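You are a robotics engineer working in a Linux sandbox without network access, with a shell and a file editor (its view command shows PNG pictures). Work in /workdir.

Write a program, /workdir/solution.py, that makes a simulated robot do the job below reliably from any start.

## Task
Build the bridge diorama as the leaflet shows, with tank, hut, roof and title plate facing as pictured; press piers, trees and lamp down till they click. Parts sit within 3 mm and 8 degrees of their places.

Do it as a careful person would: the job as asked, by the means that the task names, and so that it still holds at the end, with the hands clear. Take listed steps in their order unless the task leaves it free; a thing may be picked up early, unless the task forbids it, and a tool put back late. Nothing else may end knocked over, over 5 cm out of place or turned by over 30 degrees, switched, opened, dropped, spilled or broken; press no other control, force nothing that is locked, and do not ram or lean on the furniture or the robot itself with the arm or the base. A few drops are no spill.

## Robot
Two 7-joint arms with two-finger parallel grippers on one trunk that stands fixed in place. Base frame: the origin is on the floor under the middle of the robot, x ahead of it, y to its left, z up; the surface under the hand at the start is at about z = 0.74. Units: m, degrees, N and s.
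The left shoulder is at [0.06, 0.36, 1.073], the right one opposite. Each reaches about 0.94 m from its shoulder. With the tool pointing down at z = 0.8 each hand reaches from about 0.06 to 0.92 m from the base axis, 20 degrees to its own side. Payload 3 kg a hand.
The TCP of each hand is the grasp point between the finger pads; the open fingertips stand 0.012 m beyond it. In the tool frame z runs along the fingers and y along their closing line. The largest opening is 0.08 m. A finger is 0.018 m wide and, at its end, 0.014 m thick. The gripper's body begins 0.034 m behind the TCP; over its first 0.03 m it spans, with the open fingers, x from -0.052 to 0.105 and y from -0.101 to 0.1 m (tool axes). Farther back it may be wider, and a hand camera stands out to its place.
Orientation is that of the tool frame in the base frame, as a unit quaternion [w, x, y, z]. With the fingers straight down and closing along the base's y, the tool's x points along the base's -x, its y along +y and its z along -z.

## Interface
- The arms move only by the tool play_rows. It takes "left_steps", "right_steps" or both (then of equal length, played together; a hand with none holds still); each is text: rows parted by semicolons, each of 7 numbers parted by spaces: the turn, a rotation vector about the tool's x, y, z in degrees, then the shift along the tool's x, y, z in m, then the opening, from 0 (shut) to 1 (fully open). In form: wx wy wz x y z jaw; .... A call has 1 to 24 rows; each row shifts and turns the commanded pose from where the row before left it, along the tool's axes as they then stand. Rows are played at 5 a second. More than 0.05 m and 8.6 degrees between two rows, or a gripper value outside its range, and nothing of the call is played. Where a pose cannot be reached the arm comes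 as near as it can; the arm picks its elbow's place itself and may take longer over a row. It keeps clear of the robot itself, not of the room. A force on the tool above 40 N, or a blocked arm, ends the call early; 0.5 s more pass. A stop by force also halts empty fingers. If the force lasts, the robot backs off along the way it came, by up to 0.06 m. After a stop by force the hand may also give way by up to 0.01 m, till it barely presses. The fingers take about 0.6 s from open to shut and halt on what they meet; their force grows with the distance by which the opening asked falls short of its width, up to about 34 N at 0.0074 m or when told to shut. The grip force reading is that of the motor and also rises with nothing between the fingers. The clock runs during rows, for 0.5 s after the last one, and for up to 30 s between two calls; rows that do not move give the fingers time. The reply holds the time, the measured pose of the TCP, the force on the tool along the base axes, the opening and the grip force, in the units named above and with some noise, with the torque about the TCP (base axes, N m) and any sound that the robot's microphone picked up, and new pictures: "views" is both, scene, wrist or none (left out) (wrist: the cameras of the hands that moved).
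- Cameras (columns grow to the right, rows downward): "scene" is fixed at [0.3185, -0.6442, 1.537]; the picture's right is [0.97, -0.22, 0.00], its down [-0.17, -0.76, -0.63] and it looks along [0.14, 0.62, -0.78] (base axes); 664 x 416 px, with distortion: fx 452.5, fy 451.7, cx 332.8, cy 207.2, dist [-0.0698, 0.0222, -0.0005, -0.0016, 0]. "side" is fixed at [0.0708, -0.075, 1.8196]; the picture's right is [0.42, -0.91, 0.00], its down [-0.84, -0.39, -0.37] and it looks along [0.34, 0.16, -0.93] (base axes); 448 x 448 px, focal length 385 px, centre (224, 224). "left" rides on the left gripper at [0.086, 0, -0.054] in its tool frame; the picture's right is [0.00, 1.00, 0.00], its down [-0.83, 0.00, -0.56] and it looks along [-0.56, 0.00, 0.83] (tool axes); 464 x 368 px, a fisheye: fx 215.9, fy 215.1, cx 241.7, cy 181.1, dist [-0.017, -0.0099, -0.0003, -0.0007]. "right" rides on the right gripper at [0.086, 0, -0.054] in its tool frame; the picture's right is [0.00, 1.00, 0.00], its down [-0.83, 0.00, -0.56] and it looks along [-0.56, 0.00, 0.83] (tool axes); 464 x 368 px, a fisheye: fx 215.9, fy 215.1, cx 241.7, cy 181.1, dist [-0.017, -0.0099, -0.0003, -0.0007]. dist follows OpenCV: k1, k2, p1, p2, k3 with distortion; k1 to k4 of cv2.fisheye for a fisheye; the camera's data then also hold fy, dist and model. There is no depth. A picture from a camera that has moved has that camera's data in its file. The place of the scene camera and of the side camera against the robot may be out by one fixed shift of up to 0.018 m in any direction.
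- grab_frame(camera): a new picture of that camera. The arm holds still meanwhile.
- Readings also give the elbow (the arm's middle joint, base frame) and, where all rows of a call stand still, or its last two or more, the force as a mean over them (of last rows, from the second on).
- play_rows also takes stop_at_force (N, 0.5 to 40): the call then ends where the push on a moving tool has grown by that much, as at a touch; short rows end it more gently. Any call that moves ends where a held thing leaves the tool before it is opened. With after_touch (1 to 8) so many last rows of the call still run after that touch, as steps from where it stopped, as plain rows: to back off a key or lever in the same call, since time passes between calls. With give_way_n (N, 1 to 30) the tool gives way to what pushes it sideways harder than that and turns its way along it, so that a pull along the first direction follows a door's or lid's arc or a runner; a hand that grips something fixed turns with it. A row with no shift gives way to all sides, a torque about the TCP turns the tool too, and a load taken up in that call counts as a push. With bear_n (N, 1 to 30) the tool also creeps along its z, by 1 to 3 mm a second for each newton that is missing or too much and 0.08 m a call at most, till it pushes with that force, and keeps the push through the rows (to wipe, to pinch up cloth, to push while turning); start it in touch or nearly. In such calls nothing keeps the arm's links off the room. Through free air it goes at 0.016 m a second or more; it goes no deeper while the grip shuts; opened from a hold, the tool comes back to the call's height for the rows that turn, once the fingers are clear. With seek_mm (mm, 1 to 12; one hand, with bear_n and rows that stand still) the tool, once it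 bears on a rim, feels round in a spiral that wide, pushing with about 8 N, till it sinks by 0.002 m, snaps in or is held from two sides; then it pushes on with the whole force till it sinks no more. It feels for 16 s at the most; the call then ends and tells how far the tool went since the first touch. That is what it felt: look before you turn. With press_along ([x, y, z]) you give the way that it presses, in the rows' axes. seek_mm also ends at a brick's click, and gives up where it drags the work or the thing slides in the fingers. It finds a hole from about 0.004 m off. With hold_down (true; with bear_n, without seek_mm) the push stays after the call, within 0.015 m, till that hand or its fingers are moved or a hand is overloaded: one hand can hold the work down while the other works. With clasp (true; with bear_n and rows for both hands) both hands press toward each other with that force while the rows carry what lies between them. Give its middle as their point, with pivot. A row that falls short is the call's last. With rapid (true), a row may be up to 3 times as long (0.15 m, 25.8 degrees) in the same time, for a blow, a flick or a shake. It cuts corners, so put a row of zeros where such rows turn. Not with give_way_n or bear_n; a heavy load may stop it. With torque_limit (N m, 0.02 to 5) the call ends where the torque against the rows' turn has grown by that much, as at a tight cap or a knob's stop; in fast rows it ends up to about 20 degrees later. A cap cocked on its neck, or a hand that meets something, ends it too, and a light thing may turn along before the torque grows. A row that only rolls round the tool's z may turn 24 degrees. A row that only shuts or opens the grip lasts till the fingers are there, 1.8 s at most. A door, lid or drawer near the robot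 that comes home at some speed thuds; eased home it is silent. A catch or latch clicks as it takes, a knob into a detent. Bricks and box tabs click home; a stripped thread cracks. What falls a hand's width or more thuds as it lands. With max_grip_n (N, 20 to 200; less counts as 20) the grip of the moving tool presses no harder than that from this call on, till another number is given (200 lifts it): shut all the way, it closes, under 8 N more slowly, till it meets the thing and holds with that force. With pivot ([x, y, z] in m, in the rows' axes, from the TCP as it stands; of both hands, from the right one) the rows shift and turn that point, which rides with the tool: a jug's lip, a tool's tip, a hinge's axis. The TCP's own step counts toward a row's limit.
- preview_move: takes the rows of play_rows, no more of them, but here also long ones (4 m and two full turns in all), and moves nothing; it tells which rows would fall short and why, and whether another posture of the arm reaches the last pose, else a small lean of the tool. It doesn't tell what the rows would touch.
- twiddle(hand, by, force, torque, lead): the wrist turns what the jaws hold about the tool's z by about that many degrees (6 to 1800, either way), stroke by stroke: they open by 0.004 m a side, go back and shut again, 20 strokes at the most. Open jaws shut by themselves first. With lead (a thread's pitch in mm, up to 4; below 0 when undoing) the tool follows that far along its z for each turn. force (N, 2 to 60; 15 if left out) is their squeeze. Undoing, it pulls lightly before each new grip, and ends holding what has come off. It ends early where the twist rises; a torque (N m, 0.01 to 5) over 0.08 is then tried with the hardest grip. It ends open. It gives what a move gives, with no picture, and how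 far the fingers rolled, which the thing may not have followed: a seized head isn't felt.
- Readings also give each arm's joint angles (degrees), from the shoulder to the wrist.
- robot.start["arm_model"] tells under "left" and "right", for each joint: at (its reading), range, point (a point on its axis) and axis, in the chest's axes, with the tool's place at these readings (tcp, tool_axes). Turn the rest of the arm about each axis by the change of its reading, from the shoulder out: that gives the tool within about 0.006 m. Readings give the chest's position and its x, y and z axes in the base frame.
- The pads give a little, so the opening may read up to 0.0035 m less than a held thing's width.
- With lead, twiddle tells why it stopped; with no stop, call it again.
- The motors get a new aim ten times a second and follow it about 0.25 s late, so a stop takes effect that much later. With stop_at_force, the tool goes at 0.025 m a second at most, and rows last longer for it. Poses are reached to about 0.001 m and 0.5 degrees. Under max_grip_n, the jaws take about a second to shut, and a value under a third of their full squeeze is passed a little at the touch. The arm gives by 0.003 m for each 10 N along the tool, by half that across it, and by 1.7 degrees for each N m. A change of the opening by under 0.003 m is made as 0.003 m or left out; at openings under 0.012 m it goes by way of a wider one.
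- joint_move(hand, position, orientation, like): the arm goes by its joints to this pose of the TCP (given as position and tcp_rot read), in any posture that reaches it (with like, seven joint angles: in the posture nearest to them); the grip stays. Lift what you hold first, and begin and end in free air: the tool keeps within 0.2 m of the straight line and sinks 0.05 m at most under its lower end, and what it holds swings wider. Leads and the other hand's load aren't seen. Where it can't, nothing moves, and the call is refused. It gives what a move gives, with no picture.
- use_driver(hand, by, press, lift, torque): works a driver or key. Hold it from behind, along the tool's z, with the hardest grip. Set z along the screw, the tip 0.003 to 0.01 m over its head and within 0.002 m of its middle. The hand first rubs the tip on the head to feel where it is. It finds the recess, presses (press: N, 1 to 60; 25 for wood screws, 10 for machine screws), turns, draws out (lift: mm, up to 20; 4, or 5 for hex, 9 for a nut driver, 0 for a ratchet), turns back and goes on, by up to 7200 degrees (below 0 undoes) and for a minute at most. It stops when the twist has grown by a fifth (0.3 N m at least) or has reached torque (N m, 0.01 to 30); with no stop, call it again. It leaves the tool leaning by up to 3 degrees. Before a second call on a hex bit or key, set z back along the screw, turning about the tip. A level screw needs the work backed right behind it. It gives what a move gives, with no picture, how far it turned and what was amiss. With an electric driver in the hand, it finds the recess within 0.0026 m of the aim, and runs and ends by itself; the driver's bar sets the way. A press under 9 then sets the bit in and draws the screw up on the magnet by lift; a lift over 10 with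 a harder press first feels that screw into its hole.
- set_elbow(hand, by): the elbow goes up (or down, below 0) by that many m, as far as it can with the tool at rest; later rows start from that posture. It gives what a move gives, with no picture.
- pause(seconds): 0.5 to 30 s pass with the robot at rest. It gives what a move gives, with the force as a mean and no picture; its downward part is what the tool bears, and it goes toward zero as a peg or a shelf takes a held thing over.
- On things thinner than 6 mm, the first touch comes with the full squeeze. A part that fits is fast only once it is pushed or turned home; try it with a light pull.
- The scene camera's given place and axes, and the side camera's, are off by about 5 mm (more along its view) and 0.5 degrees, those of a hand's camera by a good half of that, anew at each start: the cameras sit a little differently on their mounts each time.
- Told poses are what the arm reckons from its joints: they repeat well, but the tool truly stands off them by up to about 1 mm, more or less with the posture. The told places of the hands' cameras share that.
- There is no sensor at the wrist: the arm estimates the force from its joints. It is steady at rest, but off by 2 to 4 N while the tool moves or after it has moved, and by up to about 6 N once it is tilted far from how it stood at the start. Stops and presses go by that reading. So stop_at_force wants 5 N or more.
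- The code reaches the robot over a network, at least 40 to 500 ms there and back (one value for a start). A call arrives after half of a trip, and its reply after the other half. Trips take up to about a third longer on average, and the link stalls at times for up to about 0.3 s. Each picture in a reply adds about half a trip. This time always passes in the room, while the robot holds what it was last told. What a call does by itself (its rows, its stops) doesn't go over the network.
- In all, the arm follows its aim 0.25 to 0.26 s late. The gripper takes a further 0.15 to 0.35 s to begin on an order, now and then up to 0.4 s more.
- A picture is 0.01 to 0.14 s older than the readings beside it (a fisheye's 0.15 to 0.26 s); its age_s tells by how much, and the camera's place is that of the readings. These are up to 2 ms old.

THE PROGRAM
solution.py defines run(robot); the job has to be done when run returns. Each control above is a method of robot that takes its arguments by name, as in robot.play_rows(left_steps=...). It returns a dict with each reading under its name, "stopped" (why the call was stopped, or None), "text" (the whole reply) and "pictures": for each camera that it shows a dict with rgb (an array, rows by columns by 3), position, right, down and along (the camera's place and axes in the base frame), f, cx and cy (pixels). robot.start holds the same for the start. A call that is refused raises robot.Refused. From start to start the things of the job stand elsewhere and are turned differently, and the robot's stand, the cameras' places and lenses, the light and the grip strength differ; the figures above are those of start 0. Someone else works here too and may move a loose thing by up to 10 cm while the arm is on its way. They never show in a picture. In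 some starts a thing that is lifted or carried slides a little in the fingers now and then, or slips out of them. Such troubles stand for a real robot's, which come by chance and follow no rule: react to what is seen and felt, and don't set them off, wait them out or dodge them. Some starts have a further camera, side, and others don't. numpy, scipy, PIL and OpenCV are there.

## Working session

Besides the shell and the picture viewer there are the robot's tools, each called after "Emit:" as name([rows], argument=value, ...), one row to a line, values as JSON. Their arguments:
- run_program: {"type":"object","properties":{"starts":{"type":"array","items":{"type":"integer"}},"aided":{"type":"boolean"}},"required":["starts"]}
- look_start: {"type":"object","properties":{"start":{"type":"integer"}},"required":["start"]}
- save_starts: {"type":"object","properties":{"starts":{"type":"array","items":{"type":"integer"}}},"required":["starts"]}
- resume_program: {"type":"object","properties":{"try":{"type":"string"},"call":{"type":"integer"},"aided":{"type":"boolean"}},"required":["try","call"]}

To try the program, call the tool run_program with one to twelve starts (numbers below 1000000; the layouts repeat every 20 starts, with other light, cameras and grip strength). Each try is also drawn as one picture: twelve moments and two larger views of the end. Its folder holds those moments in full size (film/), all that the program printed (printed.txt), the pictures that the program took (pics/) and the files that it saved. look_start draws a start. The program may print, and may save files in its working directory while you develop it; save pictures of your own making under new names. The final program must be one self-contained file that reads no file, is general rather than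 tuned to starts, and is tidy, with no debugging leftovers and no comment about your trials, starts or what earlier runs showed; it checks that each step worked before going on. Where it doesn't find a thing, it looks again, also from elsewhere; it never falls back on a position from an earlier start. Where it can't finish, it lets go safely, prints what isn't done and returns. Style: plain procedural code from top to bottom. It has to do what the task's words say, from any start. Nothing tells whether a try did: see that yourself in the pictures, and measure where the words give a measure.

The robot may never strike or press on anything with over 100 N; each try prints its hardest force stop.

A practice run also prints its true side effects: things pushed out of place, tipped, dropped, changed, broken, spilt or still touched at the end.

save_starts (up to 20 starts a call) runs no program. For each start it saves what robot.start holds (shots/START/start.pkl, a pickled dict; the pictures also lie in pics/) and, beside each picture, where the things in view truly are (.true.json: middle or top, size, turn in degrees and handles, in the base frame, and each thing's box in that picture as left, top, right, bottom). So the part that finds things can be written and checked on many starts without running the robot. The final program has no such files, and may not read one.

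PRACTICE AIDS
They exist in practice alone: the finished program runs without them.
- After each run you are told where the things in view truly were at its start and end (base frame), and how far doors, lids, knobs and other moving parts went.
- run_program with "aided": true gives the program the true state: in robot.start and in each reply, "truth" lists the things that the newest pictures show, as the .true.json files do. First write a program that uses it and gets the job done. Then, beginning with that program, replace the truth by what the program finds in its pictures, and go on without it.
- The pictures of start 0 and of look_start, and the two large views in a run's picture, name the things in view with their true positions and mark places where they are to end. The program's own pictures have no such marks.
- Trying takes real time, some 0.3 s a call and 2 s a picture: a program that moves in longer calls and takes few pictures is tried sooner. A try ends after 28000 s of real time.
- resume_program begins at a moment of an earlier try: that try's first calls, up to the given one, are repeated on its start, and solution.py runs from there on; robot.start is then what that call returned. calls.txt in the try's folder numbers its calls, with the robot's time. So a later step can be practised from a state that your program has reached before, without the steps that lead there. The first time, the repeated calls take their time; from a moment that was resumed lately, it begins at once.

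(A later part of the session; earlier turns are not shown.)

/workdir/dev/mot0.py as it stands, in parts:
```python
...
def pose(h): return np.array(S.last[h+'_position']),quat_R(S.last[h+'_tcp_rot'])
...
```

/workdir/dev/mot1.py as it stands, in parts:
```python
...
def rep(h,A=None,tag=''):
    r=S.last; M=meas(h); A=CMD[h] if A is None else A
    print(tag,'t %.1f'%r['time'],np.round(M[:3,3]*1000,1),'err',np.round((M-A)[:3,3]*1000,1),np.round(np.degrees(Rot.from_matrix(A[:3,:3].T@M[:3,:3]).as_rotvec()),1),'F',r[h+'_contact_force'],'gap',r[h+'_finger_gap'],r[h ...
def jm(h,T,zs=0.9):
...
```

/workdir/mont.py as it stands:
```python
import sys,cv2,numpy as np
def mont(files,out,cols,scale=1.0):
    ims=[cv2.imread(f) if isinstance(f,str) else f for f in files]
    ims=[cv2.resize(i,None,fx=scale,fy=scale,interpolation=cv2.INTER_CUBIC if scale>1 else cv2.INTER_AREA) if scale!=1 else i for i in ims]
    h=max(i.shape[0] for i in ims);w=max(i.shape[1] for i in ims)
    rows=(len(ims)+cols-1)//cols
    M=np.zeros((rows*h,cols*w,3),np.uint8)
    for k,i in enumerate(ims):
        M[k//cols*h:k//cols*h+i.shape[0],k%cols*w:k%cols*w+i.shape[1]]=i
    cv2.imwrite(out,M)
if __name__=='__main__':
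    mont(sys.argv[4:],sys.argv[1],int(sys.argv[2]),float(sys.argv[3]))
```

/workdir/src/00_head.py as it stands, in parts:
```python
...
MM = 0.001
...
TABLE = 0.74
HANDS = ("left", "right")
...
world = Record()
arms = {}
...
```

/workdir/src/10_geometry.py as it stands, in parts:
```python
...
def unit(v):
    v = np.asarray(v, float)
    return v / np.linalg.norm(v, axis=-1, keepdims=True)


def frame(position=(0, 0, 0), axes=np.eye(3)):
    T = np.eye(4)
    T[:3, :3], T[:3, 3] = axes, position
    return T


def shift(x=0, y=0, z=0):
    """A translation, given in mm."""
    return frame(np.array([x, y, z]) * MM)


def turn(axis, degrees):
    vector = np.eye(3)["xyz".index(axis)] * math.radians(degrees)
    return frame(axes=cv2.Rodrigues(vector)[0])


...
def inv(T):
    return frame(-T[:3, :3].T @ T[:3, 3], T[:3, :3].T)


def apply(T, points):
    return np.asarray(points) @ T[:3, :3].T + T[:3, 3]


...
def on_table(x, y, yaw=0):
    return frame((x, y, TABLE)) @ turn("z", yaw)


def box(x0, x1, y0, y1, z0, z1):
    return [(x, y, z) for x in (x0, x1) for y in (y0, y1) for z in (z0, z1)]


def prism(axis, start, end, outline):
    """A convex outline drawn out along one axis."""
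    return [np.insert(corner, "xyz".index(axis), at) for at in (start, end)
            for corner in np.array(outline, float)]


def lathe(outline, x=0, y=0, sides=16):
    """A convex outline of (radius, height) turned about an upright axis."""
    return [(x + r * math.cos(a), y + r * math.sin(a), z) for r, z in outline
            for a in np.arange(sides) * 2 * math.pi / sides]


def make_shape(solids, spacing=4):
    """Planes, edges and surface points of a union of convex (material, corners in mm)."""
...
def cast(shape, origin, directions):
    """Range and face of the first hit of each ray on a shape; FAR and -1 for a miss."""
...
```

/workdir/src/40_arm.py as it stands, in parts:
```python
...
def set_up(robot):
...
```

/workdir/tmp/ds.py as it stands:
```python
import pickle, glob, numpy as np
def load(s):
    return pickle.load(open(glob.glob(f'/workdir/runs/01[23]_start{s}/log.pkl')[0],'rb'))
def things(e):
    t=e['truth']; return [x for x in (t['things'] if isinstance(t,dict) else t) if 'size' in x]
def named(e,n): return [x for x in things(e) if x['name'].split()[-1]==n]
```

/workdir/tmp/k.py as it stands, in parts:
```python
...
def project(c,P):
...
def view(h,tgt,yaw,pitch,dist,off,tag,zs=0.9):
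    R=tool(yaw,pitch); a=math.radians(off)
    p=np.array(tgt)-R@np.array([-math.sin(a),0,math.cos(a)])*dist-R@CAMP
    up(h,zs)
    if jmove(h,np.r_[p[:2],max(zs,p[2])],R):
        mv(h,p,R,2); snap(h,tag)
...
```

View /workdir/tmp/a.png

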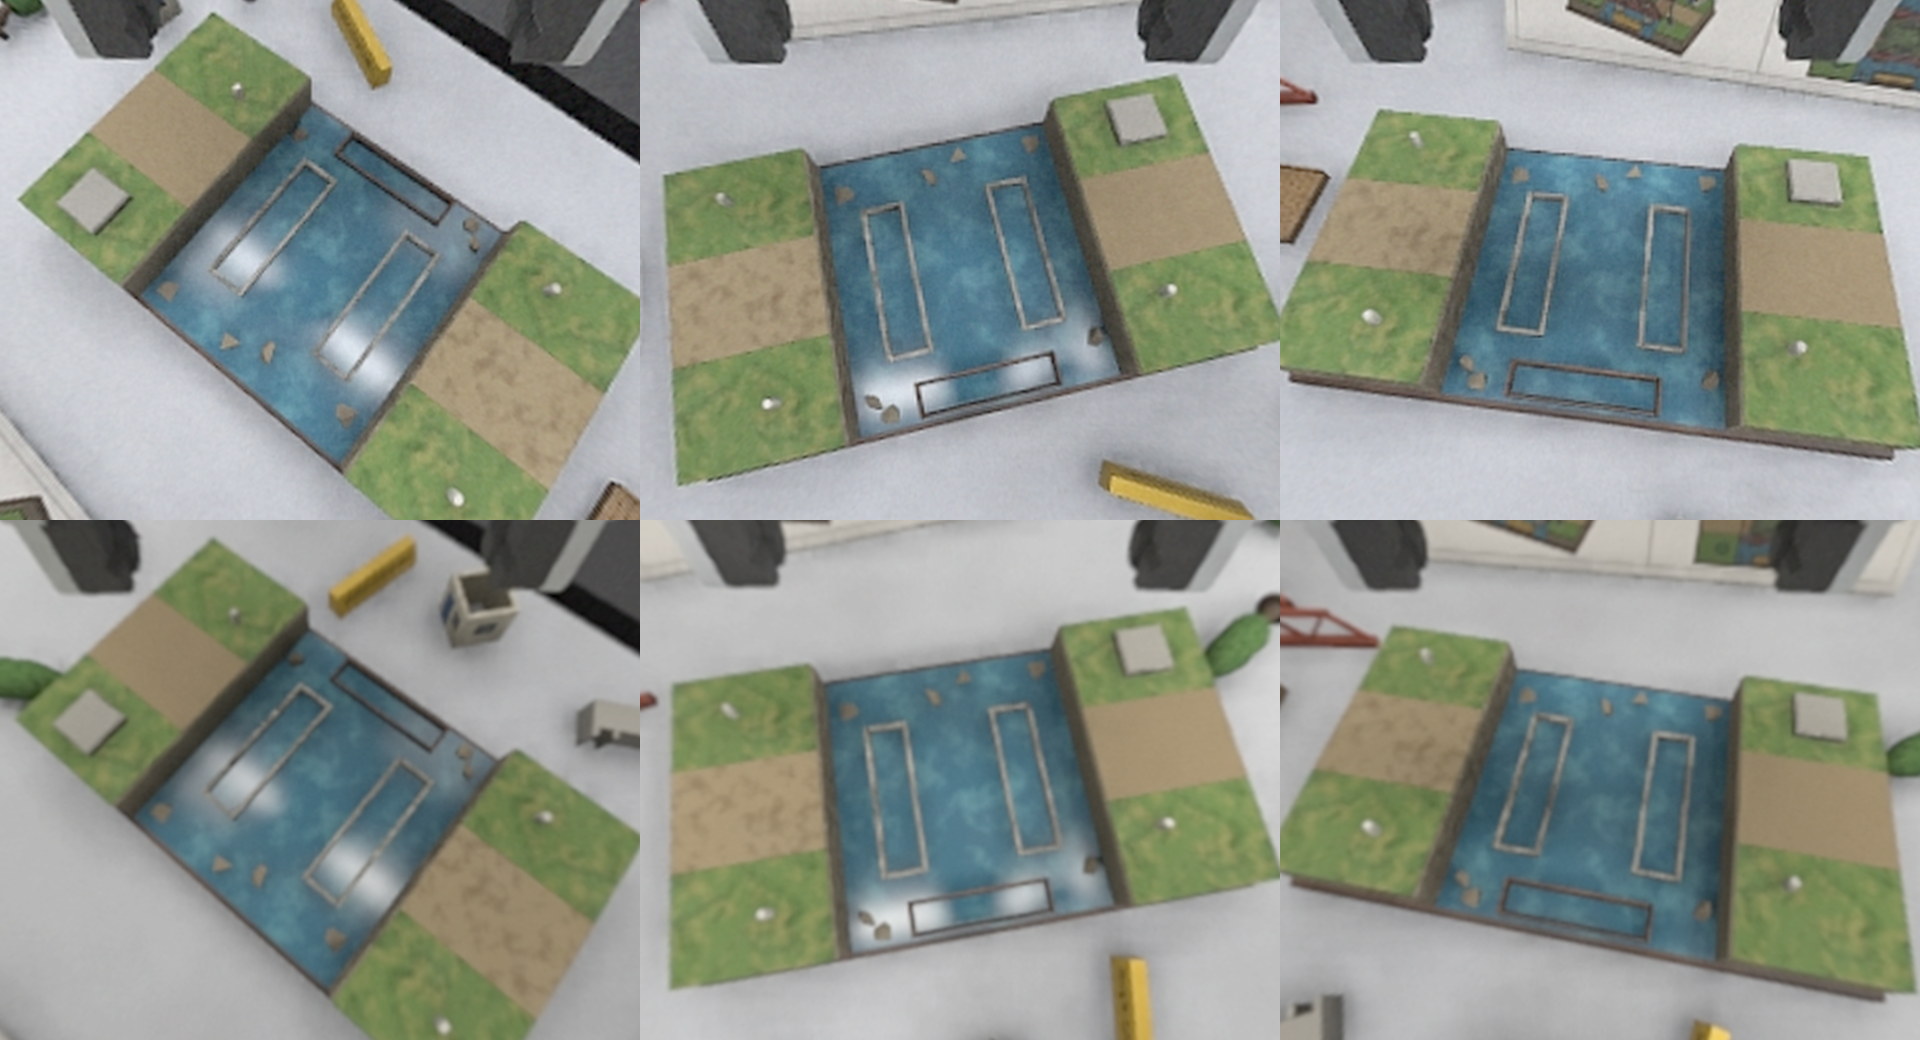

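```bash
cd /workdir && export OMP_NUM_THREADS=1 OPENBLAS_NUM_THREADS=1 && cat > tmp/t8.py <<'EOF'
import sys; sys.path[:0]=['/workdir','/workdir/tmp','/workdir/dev']
from ds import *; from mont import mont; from lib0 import *; from v import pin,gam
ims=[]
for s in (1,3,5,10,13):
    d=load(s); seen={}
    for e in d['log']:
        n=e['tag']
        if n in('hut','plate','roof','lamp','pier','tree'):
            seen[n]=seen.get(n,0)+1
            if n in('pier','tree') and seen[n]>1: continue
            c=e['pic']; Ts=named(e,n)
            T=min(Ts,key=lambda T:np.linalg.norm(project(c,T['centre'])-[241,181]))
            ims.append(pin(c,T['centre'],dict(hut=.036,roof=.036).get(n,.05),210))
mont(ims,'/workdir/tmp/a.png',9,1)
EOF
python3 tmp/t8.py; cat tmp/mparts2.py | head -40
```

```text
import sys; sys.path.insert(0,'dev')
from meas import *
s4=pickle.load(open('runs/004_start0/shots.pkl','rb')); s5=pickle.load(open('runs/005_start0/shots.pkl','rb'))
src=open('tmp/mbase2.py').read(); exec(src[src.index('def frame'):src.index('p,cal=pickle')])
p,_=pickle.load(open('tmp/base1.pkl','rb'))
def viaTCP(s):
    h=s['hand']; c=dict(s['cam']); c['position']=np.array(s['last'][h+'_position'])+quat_R(s['last'][h+'_tcp_rot'])@np.array([0.0862,0,-0.0542]); return c
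def G(sh,tag,idx=None): 
    c=[viaTCP(s) for s in sh if s['tag']==tag]; return [c[i] for i in idx] if idx else c
p.update(X=466,Y=149,yaw=-92.7)
_,cal,*_=fit(base,p,['X','Y','yaw'],G(s5,'baseR'),[.3,3.5,4.3,-.3,.1,0,0],free_cal=True,col=col,Rs=(5,4,4,4,3,3,3,2,2),perview=0.3)
pickle.dump(cal,open('tmp/calR.pkl','wb'))
ims=[]
def go(fn,p,cams,half,show,pose=None,col=None,zc=10,fixed=('Z',)):
    p,_,cs,m,T=fit(fn,p,['X','Y','yaw'],cams,cal,Rs=(9,9,7,7,5,5,4,4),pose=pose,quiet=True,col=col,perview=0.5)
    p,_,cs,m,T=fit(fn,p,[k for k in p if k not in fixed],cams,cal,perview=0.4,Rs=(5,5,4,4,3,3,3,2,2,2,1.5,1.5),pose=pose,col=col)
    for i in show: ims.append(overlay(cs[i],m,T,[p['X']/1000,p['Y']/1000,0.74+zc/1000],half,col,n=400))
def hut(p):
    w,i,h=p['w'],p['i'],p['h']
    return [box(-w,w,g*i,g*w,0,h) for g in(-1,1)]+[box(g*i,g*w,-w,w,0,h) for g in(-1,1)]+[box(p['d0'],p['d1'],-w-.05,-w+1,0,p['d2']),box(p['w0'],p['w1'],-w-.05,-w+1,p['w2'],p['w3'])]+[box(g*(w-1),g*(w+.05),-p['s0'],p['s0'],p['s2'],p['s3']) for g in(-1,1)]
go(hut,dict(X=282,Y=52,Z=740,yaw=-152,w=18,i=15,h=34,d0=-12,d1=-1.5,d2=25,w0=4,w1=13,w2=14,w3=24,s0=7,s2=14,s3=24),G(s4,'hut',[0,1,2,3])+G(s5,'hut'),.035,[2,4],col=[0,0,0,0,1,2,2,2],zc=17)
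def roof(p): return [[(x,g*y,z) for x in(-p['l'],p['l']) for g in(-1,1) for y,z in[(p['w'],p['a']),(p['w'],p['b']),(0,p['t'])]],box(-14.5,14.5,-14.5,14.5,0,6)]
go(roof,dict(X=645,Y=-266,Z=740,yaw=-112,l=21,w=22,a=5,b=8,t=23),G(s5,'roof'),.035,[2,3])
def plate(p): return [[(x,y,z) for x in(-p['l'],p['l']) for y,z in[(7,0),(-7,0),(-7,p['a']),(p['b'],p['t']),(p['c'],p['t'])]]]
go(plate,dict(X=355,Y=-346,Z=740,yaw=-151,l=38,a=5,b=-1,c=7,t=19),G(s4,'plate',[1,2,3])+G(s5,'plate'),.045,[1,3])
lie=lambda L:(lambda p:T_(np.array([p['X'],p['Y'],p['Z']])/1000,rz(p['yaw'])@ry(p['tilt']))@T_([0,0,-L/2000],np.eye(3)))
def tree(p): return [lathe([(p['f'],0),(p['f'],p['fh'])]),lathe([(p['s'],p['fh']),(p['s'],p['sh']),(p['k'],p['kh'])]),lathe([(p['k'],p['kh']),(p['k'],p['z0'])]),lathe([(p['r0'],p['z0']),(p['r1'],27),(p['r2'],33),(p['r3'],43),(p['r4'],53),(p['r5'],63),(p['r6'],71),(p['r7'],76),(0.2,79)])]
t0=dict(Z=753,tilt=90,f=11,fh=4,s=6,sh=11,k=3.5,kh=16,z0=21.5,r0=7,r1=11,r2=13,r3=13.5,r4=13,r5=10.5,r6=7,r7=3.5)
go(tree,dict(X=596,Y=-170,yaw=-40,**t0),G(s5,'tree2'),.045,[0,3],lie(79),col=[0,0,0,1],zc=13,fixed=())
go(tree,dict(X=406,Y=-165,yaw=90,**t0),G(s4,'tree',[0,1]),.045,[0],lie(79),col=[0,0,0,1],zc=13,fixed=('Z','tilt'))
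def lamp(p): return [lathe([(p['f'],0),(p['f'],p['fh'])]),lathe([(p['s'],1),(p['s'],p['sh']),(p['k'],p['kh'])]),lathe([(p['k'],10),(p['k2'],56)],n=12),lathe([(p['g0'],p['gz']),(p['g1'],p['cz'])]),lathe([(p['c'],p['cz']),(p['c'],p['cz']+.5),(0.2,67)])]
l0=dict(X=341,Y=-98,Z=748,tilt=93,f=10,fh=3,s=6.6,sh=15,k=2,kh=19,k2=1.8,g0=3,gz=53,g1=5,cz=62,c=6.5)
go(lamp,dict(yaw=158,**l0),G(s4,'lamp',[2]),.04,[0],lie(67),col=[0,0,0,1,0],zc=8,fixed=('Z','tilt'))
go(lamp,dict(yaw=158,**l0),G(s5,'lamp'),.04,[0,1],lie(67),col=[0,0,0,1,0],zc=8,fixed=('Z','tilt'))
mont(ims,'tmp/a.png',4)
```

View /workdir/tmp/a.png

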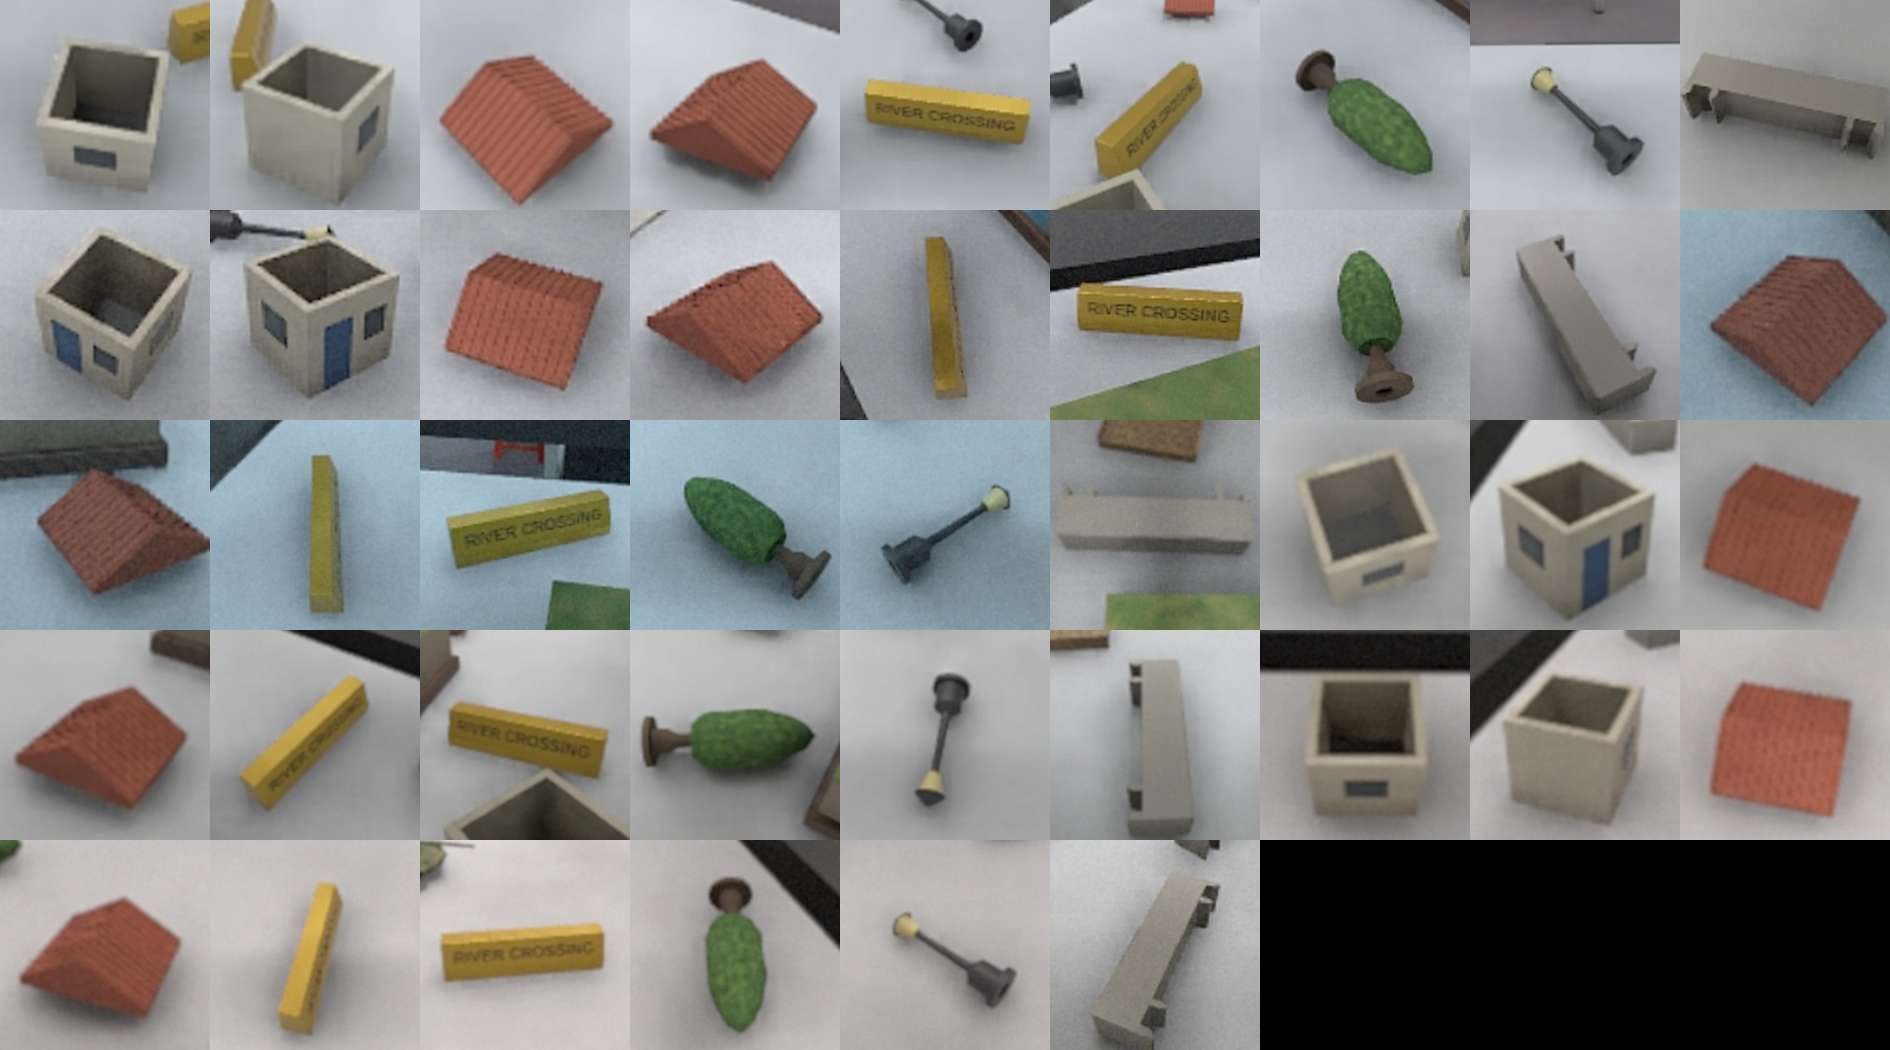

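```bash
cd /workdir && export OMP_NUM_THREADS=1 OPENBLAS_NUM_THREADS=1 && cat > tmp/t9.py <<'EOF'
import sys; sys.path[:0]=['/workdir','/workdir/tmp','/workdir/dev']
from ds import *; from mont import mont; from lib0 import *; from v import pin,gam
ims=[]
for s in range(20):
    d=load(s)
    for e in d['log']:
        if e['tag']=='plate':
            c=e['pic']; T=named(e,'plate')[0]
            rel=(np.array(c['position'])-T['centre'])@rz(T['yaw']); az=np.degrees(np.arctan2(rel[1],rel[0]))
            im=pin(c,T['centre'],.048,220); cv2.putText(im,f"{s} az{az:.0f}",(3,15),0,.5,(0,0,255)); ims.append((az,im))
print(T)
mont([i for a,i in sorted(ims,key=lambda t:t[0])],'/workdir/tmp/a.png',8,1)
EOF
python3 tmp/t9.py
```

```text
{'name': 'title plate', 'centre': [0.447, 0.129, 0.749], 'size': [0.076, 0.014, 0.019], 'yaw': 53.0, 'tilt': 0, 'foot_top_z': [0.74, 0.759]}
```

View /workdir/tmp/a.png

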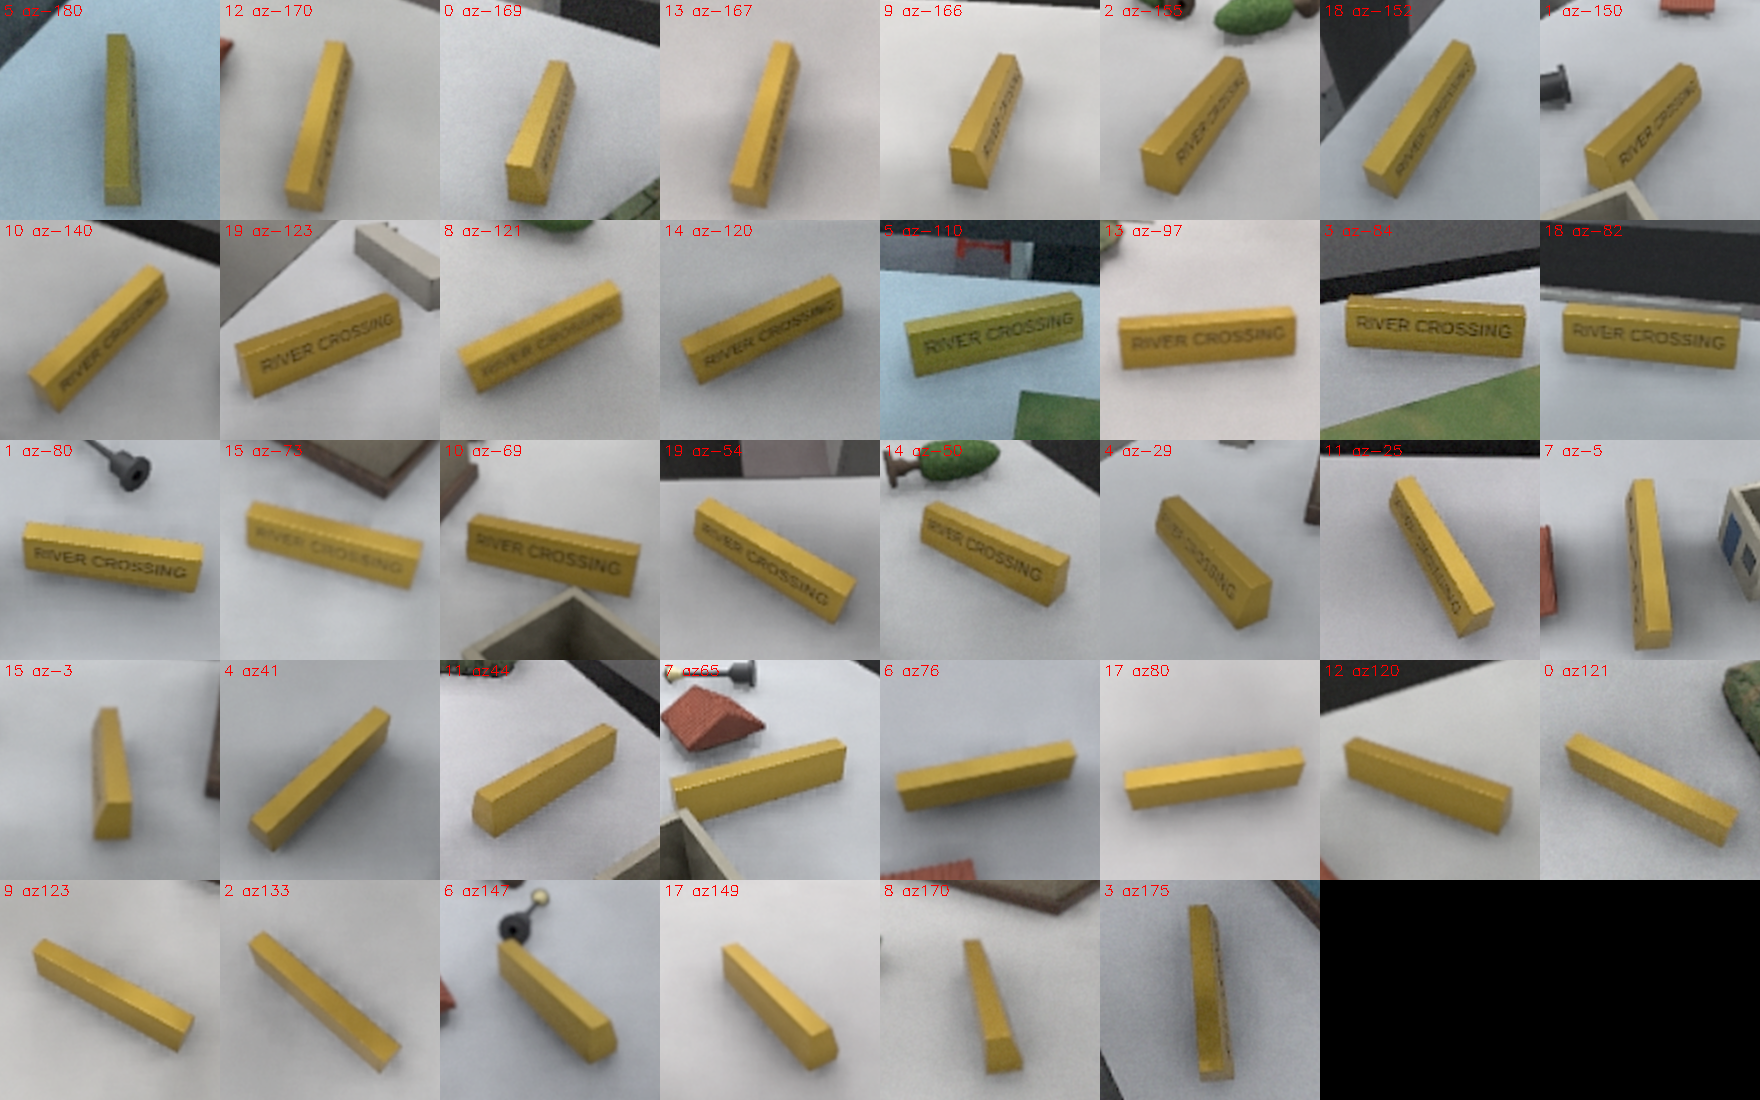

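```bash
cd /workdir && export OMP_NUM_THREADS=1 OPENBLAS_NUM_THREADS=1 && cat > src/20_models.py <<'EOF'

# ---------------------------------------------------------------- the kit

# Warmth, greenness and log brightness of each material against the table, with their spreads.
COLOURS = {
    "table": (0.0, 0.0, -0.15, 0.012, 0.25),
    "plinth": (0.1, 0.0, -1.2, 0.04, 0.3),
    "soil": (0.1, 0.0, -1.0, 0.04, 0.3),
    "water": (-0.3, 0.1, -0.8, 0.04, 0.3),
    "grass": (0.2, 0.3, -0.6, 0.04, 0.3),
    "road": (0.15, 0.0, -0.4, 0.04, 0.3),
    "stone": (0.05, 0.0, -0.4, 0.02, 0.3),
    "peg": (0.02, 0.0, -0.2, 0.02, 0.3),
    "wood": (0.25, 0.0, -0.6, 0.04, 0.3),
    "steel": (0.3, -0.2, -1.0, 0.04, 0.3),
    "olive": (0.1, 0.15, -1.0, 0.04, 0.3),
    "brass": (0.4, 0.15, -0.5, 0.04, 0.3),
    "wall": (0.08, 0.0, -0.4, 0.02, 0.3),
    "door": (-0.3, 0.0, -1.0, 0.04, 0.3),
    "glass": (-0.1, 0.0, -1.2, 0.04, 0.3),
    "tile": (0.3, -0.2, -0.7, 0.04, 0.3),
    "iron": (0.0, 0.0, -1.3, 0.04, 0.3),
    "glow": (0.15, 0.05, -0.3, 0.04, 0.3),
    "bark": (0.15, -0.05, -1.2, 0.04, 0.3),
    "leaves": (0.1, 0.4, -1.2, 0.04, 0.3),
    "robot": (0.0, 0.0, -1.0, 0.04, 0.8),
}
MATERIALS = list(COLOURS)
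BOTH = (-1, 1)
PEGS = {"lamp": [(102, -46)], "tree": [(-108, -56), (-122, 58)]}


def fence(material, x, y, half_x, half_y, wall, z0, z1):
    """Four walls round a rectangle."""
    return ([(material, box(x + s * half_x, x + s * (half_x + wall), y - half_y - wall, y + half_y + wall, z0, z1))
             for s in BOTH] +
            [(material, box(x - half_x - wall, x + half_x + wall, y + s * half_y, y + s * (half_y + wall), z0, z1))
             for s in BOTH])


def strut(x0, x1):
    return prism("y", -1.9, 1.9, [(x0 - 1.5, 5), (x0 + 1.5, 5), (x1 + 1.5, 31), (x1 - 1.5, 31)])


SOLIDS = {
    "base": [("plinth", box(-162, 162, -88, 88, 0, 12)), ("water", box(-76, 76, -84, 84, 12, 14))]
    + [("soil", box(76 * s, 158 * s, -84, 84, 12, 41.5)) for s in BOTH]
    + [("grass", box(76 * s, 158 * s, 28 * t, 84 * t, 41.5, 42)) for s in BOTH for t in BOTH]
    + [("road", box(76 * s, 158 * s, -28, 28, 41.5, 42)) for s in BOTH]
    + fence("stone", -40, 0, 10.45, 44.45, 3, 14, 19) + fence("stone", 40, 0, 10.45, 44.45, 3, 14, 19)
    + fence("plinth", 0, -71.7, 38.6, 7.4, 2.2, 14, 18)
    + [("stone", box(105.4, 134.6, 42.4, 71.6, 42, 47))]
    + [("peg", lathe([(3, 42), (3, 50), (2, 52)], x, y, 8)) for x, y in PEGS["lamp"] + PEGS["tree"]],
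    "pier": [("stone", box(-10, 10, -44, 44, 0, 20))]
    + [("stone", box(-10, 10, a * s, b * s, 20, 26)) for s in BOTH for a, b in ((28.6, 31.6), (40.6, 44))],
    "deck": [("wood", box(-75, 75, -28, 28, 0, 8))] + [("wood", box(-75, 75, 26 * s, 28 * s, 8, 11)) for s in BOTH],
    "truss": [("steel", box(-75, 75, -4, 4, 0, 7)), ("steel", box(-52, 52, -2.5, 2.5, 29.5, 34))]
    + [("steel", strut(a * s, b * s)) for s in BOTH for a, b in ((73, 48.5), (24, 48.5), (24, 0))],
    "tank": [("olive", [(x, y * s, z) for s in BOTH for x, y, z in (
        (-58, 24, 0), (26, 24, 0), (-66, 25, 14), (-66, 25, 19), (33, 25, 12), (22, 25, 19), (37, 19, 13))]),
             ("olive", [(x, y * s, z) for s in BOTH for x, y, z in (
                 (-42, 13, 19), (-20, 17, 19), (-4, 14, 19), (4, 5, 19),
                 (-39, 12, 31), (-20, 15, 31), (-5, 12, 31), (2, 4, 31))]),
             ("olive", box(0, 67, -1.2, 1.2, 26, 28.4))],
    "plate": [("brass", prism("x", -38, 38, [(7, 0), (-7, 0), (-7, 5), (-2, 19), (7, 19)]))],
    "hut": fence("wall", 0, 0, 15, 15, 3, 0, 34)
    + [("door", box(-12, -1, -18.1, -17, 0, 25)), ("glass", box(4, 13, -18.1, -17, 13.5, 24.4))]
    + [("glass", box(17 * s, 18.1 * s, -7, 7, 13.5, 24.4)) for s in BOTH],
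    "roof": [("tile", prism("x", -21, 21, [(-22, 5), (22, 5), (22, 8.7), (0, 23), (-22, 8.7)])),
             ("tile", box(-14.5, 14.5, -14.5, 14.5, 0, 5))],
    "tree": [("bark", lathe([(12, 0), (12, 3)])), ("bark", lathe([(6, 3), (6, 10), (3.3, 15)], sides=8)),
             ("bark", lathe([(3.3, 15), (3.3, 21)], sides=8)),
             ("leaves", lathe([(8, 21), (12.6, 27), (13.9, 33), (13.7, 53), (11.8, 63), (8.4, 71), (2, 79)], sides=12))],
    "lamp": [("iron", lathe([(9.9, 0), (9.9, 3)])), ("iron", lathe([(6.8, 3), (6.8, 15), (2.35, 19)], sides=12)),
             ("iron", lathe([(2.35, 19), (1.65, 52)], sides=8)), ("glow", lathe([(2.9, 52), (5.6, 62.3)], sides=12)),
             ("iron", lathe([(6.7, 62.3), (6.7, 63), (0.3, 67)], sides=12))],
    "finger": [("robot", box(-9, 9, 0, 14, -8, 12)), ("robot", box(-11, 11, 5, 25, -60, -8))],
}
SHAPES = {kind: make_shape(solids) for kind, solids in SOLIDS.items()}
EOF
cat > src/30_camera.py <<'EOF'

# ---------------------------------------------------------------- pictures

def told_camera(picture):
    axes = np.array([picture["right"], picture["down"], picture["along"]]).T
    return frame(picture["position"], Rotation.from_matrix(axes).as_matrix())


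def make_view(hand, picture):
    """A hand camera's picture with the tool pose that it was taken from."""
    tool = told_camera(picture) @ inv(arms[hand].told_mount)
    tool[:3, 3] = world.reading[hand + "_position"]
    angles = np.linspace(0, 1.5, 600)
    return Record(hand=hand, tool=tool, gap=world.reading[hand + "_finger_gap"] / MM,
                  rgb=picture["rgb"].astype(np.float32), angles=angles,
                  radii=angles * np.polyval([*picture["dist"][::-1], 1], angles ** 2),
                  focal=np.array([picture["f"], picture["fy"]]), centre=np.array([picture["cx"], picture["cy"]]))


def camera(view):
    return view.tool @ arms[view.hand].mount


def to_pixels(view, local):
    """Pixels of points given in the camera's axes."""
    across = np.hypot(local[..., 0], local[..., 1]) + 1e-12
    radius = np.interp(np.arctan2(across, local[..., 2]), view.angles, view.radii)
    return local[..., :2] * (radius / across)[..., None] * view.focal + view.centre


def project(view, points):
    return to_pixels(view, apply(inv(camera(view)), points))


def rays(view, pixels):
    flat = (pixels - view.centre) / view.focal
    radius = np.linalg.norm(flat, axis=-1, keepdims=True) + 1e-12
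    angle = np.interp(radius, view.radii, view.angles)
    return np.concatenate([flat / radius * np.sin(angle), np.cos(angle)], -1) @ camera(view)[:3, :3].T


def on_level(view, directions, height=TABLE):
    """Where rays from the camera meet a level plane."""
    eye = camera(view)[:3, 3]
    return eye + directions * ((height - eye[2]) / np.minimum(directions[..., 2:], -1e-3))


def usable(view, pixels):
    """Whether pixels lie within the lens's circle and above the gripper's body."""
    u, v = pixels[..., 0], pixels[..., 1]
    return ((np.linalg.norm(pixels - view.centre, axis=-1) < 1.02 * view.focal[0]) & (v > 3)
            & (v < view.centre[1] + 0.56 * view.focal[1]) & (u > 3) & (u < view.rgb.shape[1] - 4))


def sample(image, pixels):
    return cv2.remap(image, pixels.astype(np.float32), None, cv2.INTER_LINEAR)


def tones(view, rgb):
    """Warmth, greenness and log brightness of colours, the table being plain white."""
    red, green, blue = np.moveaxis(rgb / arms[view.hand].white + 0.03, -1, 0)
    total = red + green + blue
    return (red - blue) / total, (2 * green - red - blue) / total / 1.7, np.log(total / 3)


def fingers(view):
    return [Record(kind="finger", pose=view.tool @ turn("z", angle) @ shift(y=view.gap / 2)) for angle in (0, 180)]


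def trace(view, pixels, things):
    """Range, material, surface normal and index of the thing (or -1) that each pixel should show."""
    eye, directions = camera(view)[:3, 3], rays(view, pixels)
    reach = np.linalg.norm(on_level(view, directions, TABLE - 2 * MM) - eye, axis=1)
    material, index = np.zeros(len(pixels), int), np.full(len(pixels), -1)
    normal = np.tile([0.0, 0.0, 1.0], (len(pixels), 1))
    for i, thing in enumerate(things):
        shape = SHAPES[thing.kind]
        off_line = np.linalg.norm(np.cross(directions, apply(thing.pose, shape.middle) - eye), axis=1)
        near = np.flatnonzero(off_line < shape.radius)
        if len(near):
            distance, face = cast(shape, apply(inv(thing.pose), eye), directions[near] @ thing.pose[:3, :3])
            first = (distance < reach[near]) & (face >= 0)
            near, face = near[first], face[first]
            reach[near], index[near] = distance[first], i
            material[near] = np.array([MATERIALS.index(m) for m in shape.materials])[shape.owner[face]]
            normal[near] = shape.normals[face] @ thing.pose[:3, :3].T
    return reach, material, normal, index
EOF
cat > dev/off.py <<'EOF'
# offline harness: exec sources, load dataset views
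import sys,glob; sys.path[:0]=['/workdir','/workdir/tmp','/workdir/dev']
for f in sorted(glob.glob('/workdir/src/*.py')): exec(compile(open(f).read(),f,'exec'))
from ds import load,things as tthings,named
from mont import mont
import pickle,time
np.set_printoptions(precision=2,suppress=True,linewidth=200)
KIND={'diorama base':'base','bridge pier':'pier','bridge deck':'deck','bridge truss':'truss','forest green model':'tank','title plate':'plate','model tree':'tree'}
def kind_of(x):
    n=x['name'].split()[-1]; n={'model':'tank'}.get(n,n)
    if x['name']=='diorama leaflet': return 'leaflet'
    return n if n in SHAPES and n!='leaflet' else None
def true_thing(x):
    k=kind_of(x); c=np.array(x['centre'])
    if x['tilt']>45:
        T=frame(c)@turn('z',x['yaw']+180)@turn('y',x['tilt'])@frame(-SHAPES[k].middle)
        if k=='pier': T[2,3]=TABLE+.010
        if k=='tree': T[2,3]=TABLE+.013
    else: T=on_table(c[0],c[1],x['yaw'])
    return Record(kind=k,pose=T,hand=None,truth=x)
def true_things(e): return [true_thing(x) for x in tthings(e) if kind_of(x) in SHAPES]
def open_start(s):
    d=load(s); set_up(Record(start=dict(d['start'],pictures=d['pics']))); vs=[]
    for e in d['log']:
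        world.reading=e['reading']; v=make_view(e['hand'],e['pic']); v.tag=e['tag']; v.e=e; vs.append(v)
    return vs
def crop(v,tgt,half,n=400):
    p=camera(v)[:3,3]; d=np.array(tgt)-p; L=np.linalg.norm(d); d/=L
    r=unit(np.cross(d,camera(v)[:3,1]*-1)); u=np.cross(d,r)
    g=(np.arange(n)-n/2+.5)/(n/2)*half
    uv=project(v,np.array(tgt)+g[None,:,None]*r+g[:,None,None]*u).astype(np.float32)
    im=cv2.remap(v.rgb[...,::-1].copy(),uv,None,cv2.INTER_CUBIC)
    im=np.clip(255*(im.clip(0)/255)**.7,0,255).astype(np.uint8)
    def to(P):
        Q=P-p; return np.c_[Q@r,Q@u]/(Q@d)[:,None]*L/half*n/2+n/2-.5
    return im,to
def dots(im,xy,col=(255,0,255),s=2):
    for x,y in np.round(xy).astype(int):
        if 0<=x<im.shape[1] and 0<=y<im.shape[0]: im[y:y+s,x:x+s]=col
EOF
cat > tmp/t10.py <<'EOF'
exec(open('/workdir/dev/off.py').read())
import collections
S=collections.defaultdict(list); PER=collections.defaultdict(list)
grid=np.stack(np.meshgrid(np.arange(464.),np.arange(368.)),-1)
for s in range(20):
    vs=open_start(s)
    for h in HANDS:
        px=[]
        for v in vs:
            if v.hand==h and v.tag=='survey':
                uv=grid[::4,::4].reshape(-1,2); P=on_level(v,rays(v,uv)); ok=usable(v,uv)&(P[:,0]>.42)&(P[:,0]<.7)&(abs(P[:,1])<.55)
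                px.append(cv2.GaussianBlur(v.rgb,(0,0),1)[::4,::4].reshape(-1,3)[ok])
        arms[h].white=np.median(np.concatenate(px),0)
    if s==0: print([ (x['name'],x['size'],x['foot_top_z']) for x in tthings(vs[3].e)])
    for v in vs:
        if v.tag=='leaflet': continue
        th=[t for t in true_things(v.e) if t.kind!='lamp']
        uv=grid[::2,::2].reshape(-1,2); r,m,n,i=trace(v,uv,th+fingers(v)); m=m.reshape(184,232)
        ok=usable(v,uv).reshape(m.shape)&(ndimage.maximum_filter(m,3)==ndimage.minimum_filter(m,3))&(r.reshape(m.shape)<.42)
        P=on_level(v,rays(v,uv)).reshape(184,232,3); ok&=(m>0)|((P[...,0]>.42)&(P[...,0]<.58)&(abs(P[...,1])<.5))
        t=np.stack(tones(v,cv2.GaussianBlur(v.rgb,(0,0),.7)[::2,::2]),-1)
        for k in np.unique(m[ok]):
            x=t[ok&(m==k)]; S[k].append(x[::max(1,len(x)//150)]); 
            if len(x)>20: PER[k].append(np.median(x,0))
for k in sorted(S):
    x=np.concatenate(S[k]); q=np.percentile(x,[5,16,50,84,95],axis=0); p=np.array(PER[k]) if PER[k] else np.zeros((1,3))
    print(f'{MATERIALS[k]:7s}',len(x),'med',np.round(q[2],3).tolist(),'sd',np.round((q[3]-q[1])/2,3).tolist(),'5%',np.round(q[0],3).tolist(),'95%',np.round(q[4],3).tolist(),'view sd',np.round(p.std(0),3).tolist())
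EOF
time python3 tmp/t10.py
```

```text
[('diorama base', [0.324, 0.176, 0.051], [0.74, 0.791]), ('bridge truss', [0.15, 0.008, 0.034], [0.74, 0.774]), ('bridge truss', [0.15, 0.008, 0.034], [0.74, 0.774]), ('bridge deck', [0.15, 0.056, 0.011], [0.74, 0.751]), ('guard hut', [0.036, 0.036, 0.034], [0.74, 0.774]), ('hut roof', [0.042, 0.044, 0.023], [0.74, 0.763]), ('title plate', [0.076, 0.014, 0.019], [0.74, 0.759]), ('forest green model', [0.134, 0.05, 0.033], [0.74, 0.773]), ('bridge pier', [0.02, 0.088, 0.026], [0.74, 0.76]), ('model tree', [0.027, 0.027, 0.079], [0.74, 0.767]), ('bridge pier', [0.02, 0.088, 0.026], [0.74, 0.76]), ('model tree', [0.027, 0.027, 0.079], [0.74, 0.767]), ('model street lamp', [0.02, 0.02, 0.067], [0.735, 0.762]), ('diorama leaflet', [0.42, 0.193, 0.265], [0.74, 1.005])]
table   93662 med [-0.003, -0.0, 0.048] sd [0.003, 0.002, 0.145] 5% [-0.009, -0.003, -0.268] 95% [0.002, 0.003, 0.264] view sd [0.003000000026077032, 0.0010000000474974513, 0.1120000034570694]
plinth  29806 med [0.105, -0.017, -1.398] sd [0.052, 0.01, 0.311] 5% [-0.002, -0.029, -1.788] 95% [0.152, 0.001, -0.598] view sd [0.039000000804662704, 0.007000000216066837, 0.28200000524520874]
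soil    64804 med [0.09, 0.017, -0.993] sd [0.012, 0.007, 0.236] 5% [0.061, 0.008, -1.425] 95% [0.112, 0.039, -0.672] view sd [0.013000000268220901, 0.009999999776482582, 0.20499999821186066]
water   46509 med [-0.185, 0.046, -0.588] sd [0.056, 0.014, 0.246] 5% [-0.225, 0.011, -1.019] 95% [-0.024, 0.059, -0.113] view sd [0.024000000208616257, 0.004999999888241291, 0.16300000250339508]
grass   68921 med [0.123, 0.152, -0.554] sd [0.012, 0.019, 0.156] 5% [0.099, 0.105, -0.856] 95% [0.147, 0.176, -0.31] view sd [0.004000000189989805, 0.009999999776482582, 0.1420000046491623]
road    61017 med [0.152, 0.022, -0.322] sd [0.006, 0.003, 0.15] 5% [0.137, 0.018, -0.573] 95% [0.16, 0.031, -0.085] view sd [0.004000000189989805, 0.0020000000949949026, 0.14100000262260437]
stone   54579 med [0.039, 0.01, -0.238] sd [0.005, 0.003, 0.35] 5% [0.022, 0.005, -1.047] 95% [0.049, 0.022, 0.061] view sd [0.007000000216066837, 0.003000000026077032, 0.2529999911785126]
peg     371 med [0.055, 0.032, -0.426] sd [0.037, 0.058, 0.38] 5% [0.034, 0.012, -1.121] 95% [0.14, 0.152, 0.148] view sd [0.0020000000949949026, 0.003000000026077032, 0.014000000432133675]
wood    33720 med [0.195, 0.004, -0.631] sd [0.023, 0.004, 0.167] 5% [0.141, -0.002, -0.971] 95% [0.217, 0.01, -0.355] view sd [0.017000000923871994, 0.0020000000949949026, 0.12800000607967377]
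steel   15866 med [0.291, -0.112, -0.979] sd [0.068, 0.023, 0.295] 5% [0.058, -0.131, -1.454] 95% [0.345, -0.027, -0.397] view sd [0.05299999937415123, 0.017999999225139618, 0.19699999690055847]
olive   29076 med [0.086, 0.076, -0.962] sd [0.021, 0.019, 0.342] 5% [0.035, 0.03, -1.607] 95% [0.121, 0.099, -0.526] view sd [0.012000000104308128, 0.00800000037997961, 0.21699999272823334]
brass   27043 med [0.331, 0.072, -0.673] sd [0.051, 0.016, 0.316] 5% [0.12, 0.019, -1.074] 95% [0.369, 0.088, -0.058] view sd [0.03500000014901161, 0.010999999940395355, 0.26100000739097595]
wall    25444 med [0.064, 0.017, -0.645] sd [0.017, 0.005, 0.496] 5% [0.033, 0.008, -1.51] 95% [0.1, 0.027, -0.028] view sd [0.008999999612569809, 0.0020000000949949026, 0.25200000405311584]
door    929 med [-0.201, -0.021, -1.306] sd [0.089, 0.012, 0.249] 5% [-0.244, -0.029, -1.57] 95% [0.039, 0.013, -0.734] view sd [0.07100000232458115, 0.008999999612569809, 0.15700000524520874]
glass   781 med [0.003, 0.011, -1.303] sd [0.048, 0.007, 0.469] 5% [-0.054, -0.002, -1.704] 95% [0.063, 0.019, -0.447] view sd [0.03799999877810478, 0.004000000189989805, 0.3840000033378601]
tile    28491 med [0.327, -0.12, -0.798] sd [0.02, 0.007, 0.227] 5% [0.164, -0.129, -1.22] 95% [0.348, -0.065, -0.451] view sd [0.009999999776482582, 0.003000000026077032, 0.17299999296665192]
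bark    10219 med [0.122, -0.006, -1.358] sd [0.035, 0.005, 0.392] 5% [0.01, -0.015, -2.064] 95% [0.151, 0.009, -0.512] view sd [0.01600000075995922, 0.003000000026077032, 0.19099999964237213]
leaves  33151 med [0.074, 0.204, -1.006] sd [0.013, 0.013, 0.265] 5% [0.027, 0.094, -1.535] 95% [0.092, 0.222, -0.608] view sd [0.006000000052154064, 0.007000000216066837, 0.1850000023841858]
robot   98637 med [0.004, 0.006, -0.434] sd [0.009, 0.004, 0.598] 5% [-0.009, -0.002, -1.502] 95% [0.026, 0.014, 0.091] view sd [0.004000000189989805, 0.0020000000949949026, 0.1459999978542328]
real	0m52.707s
user	0m48.736s
sys	0m3.828s
```

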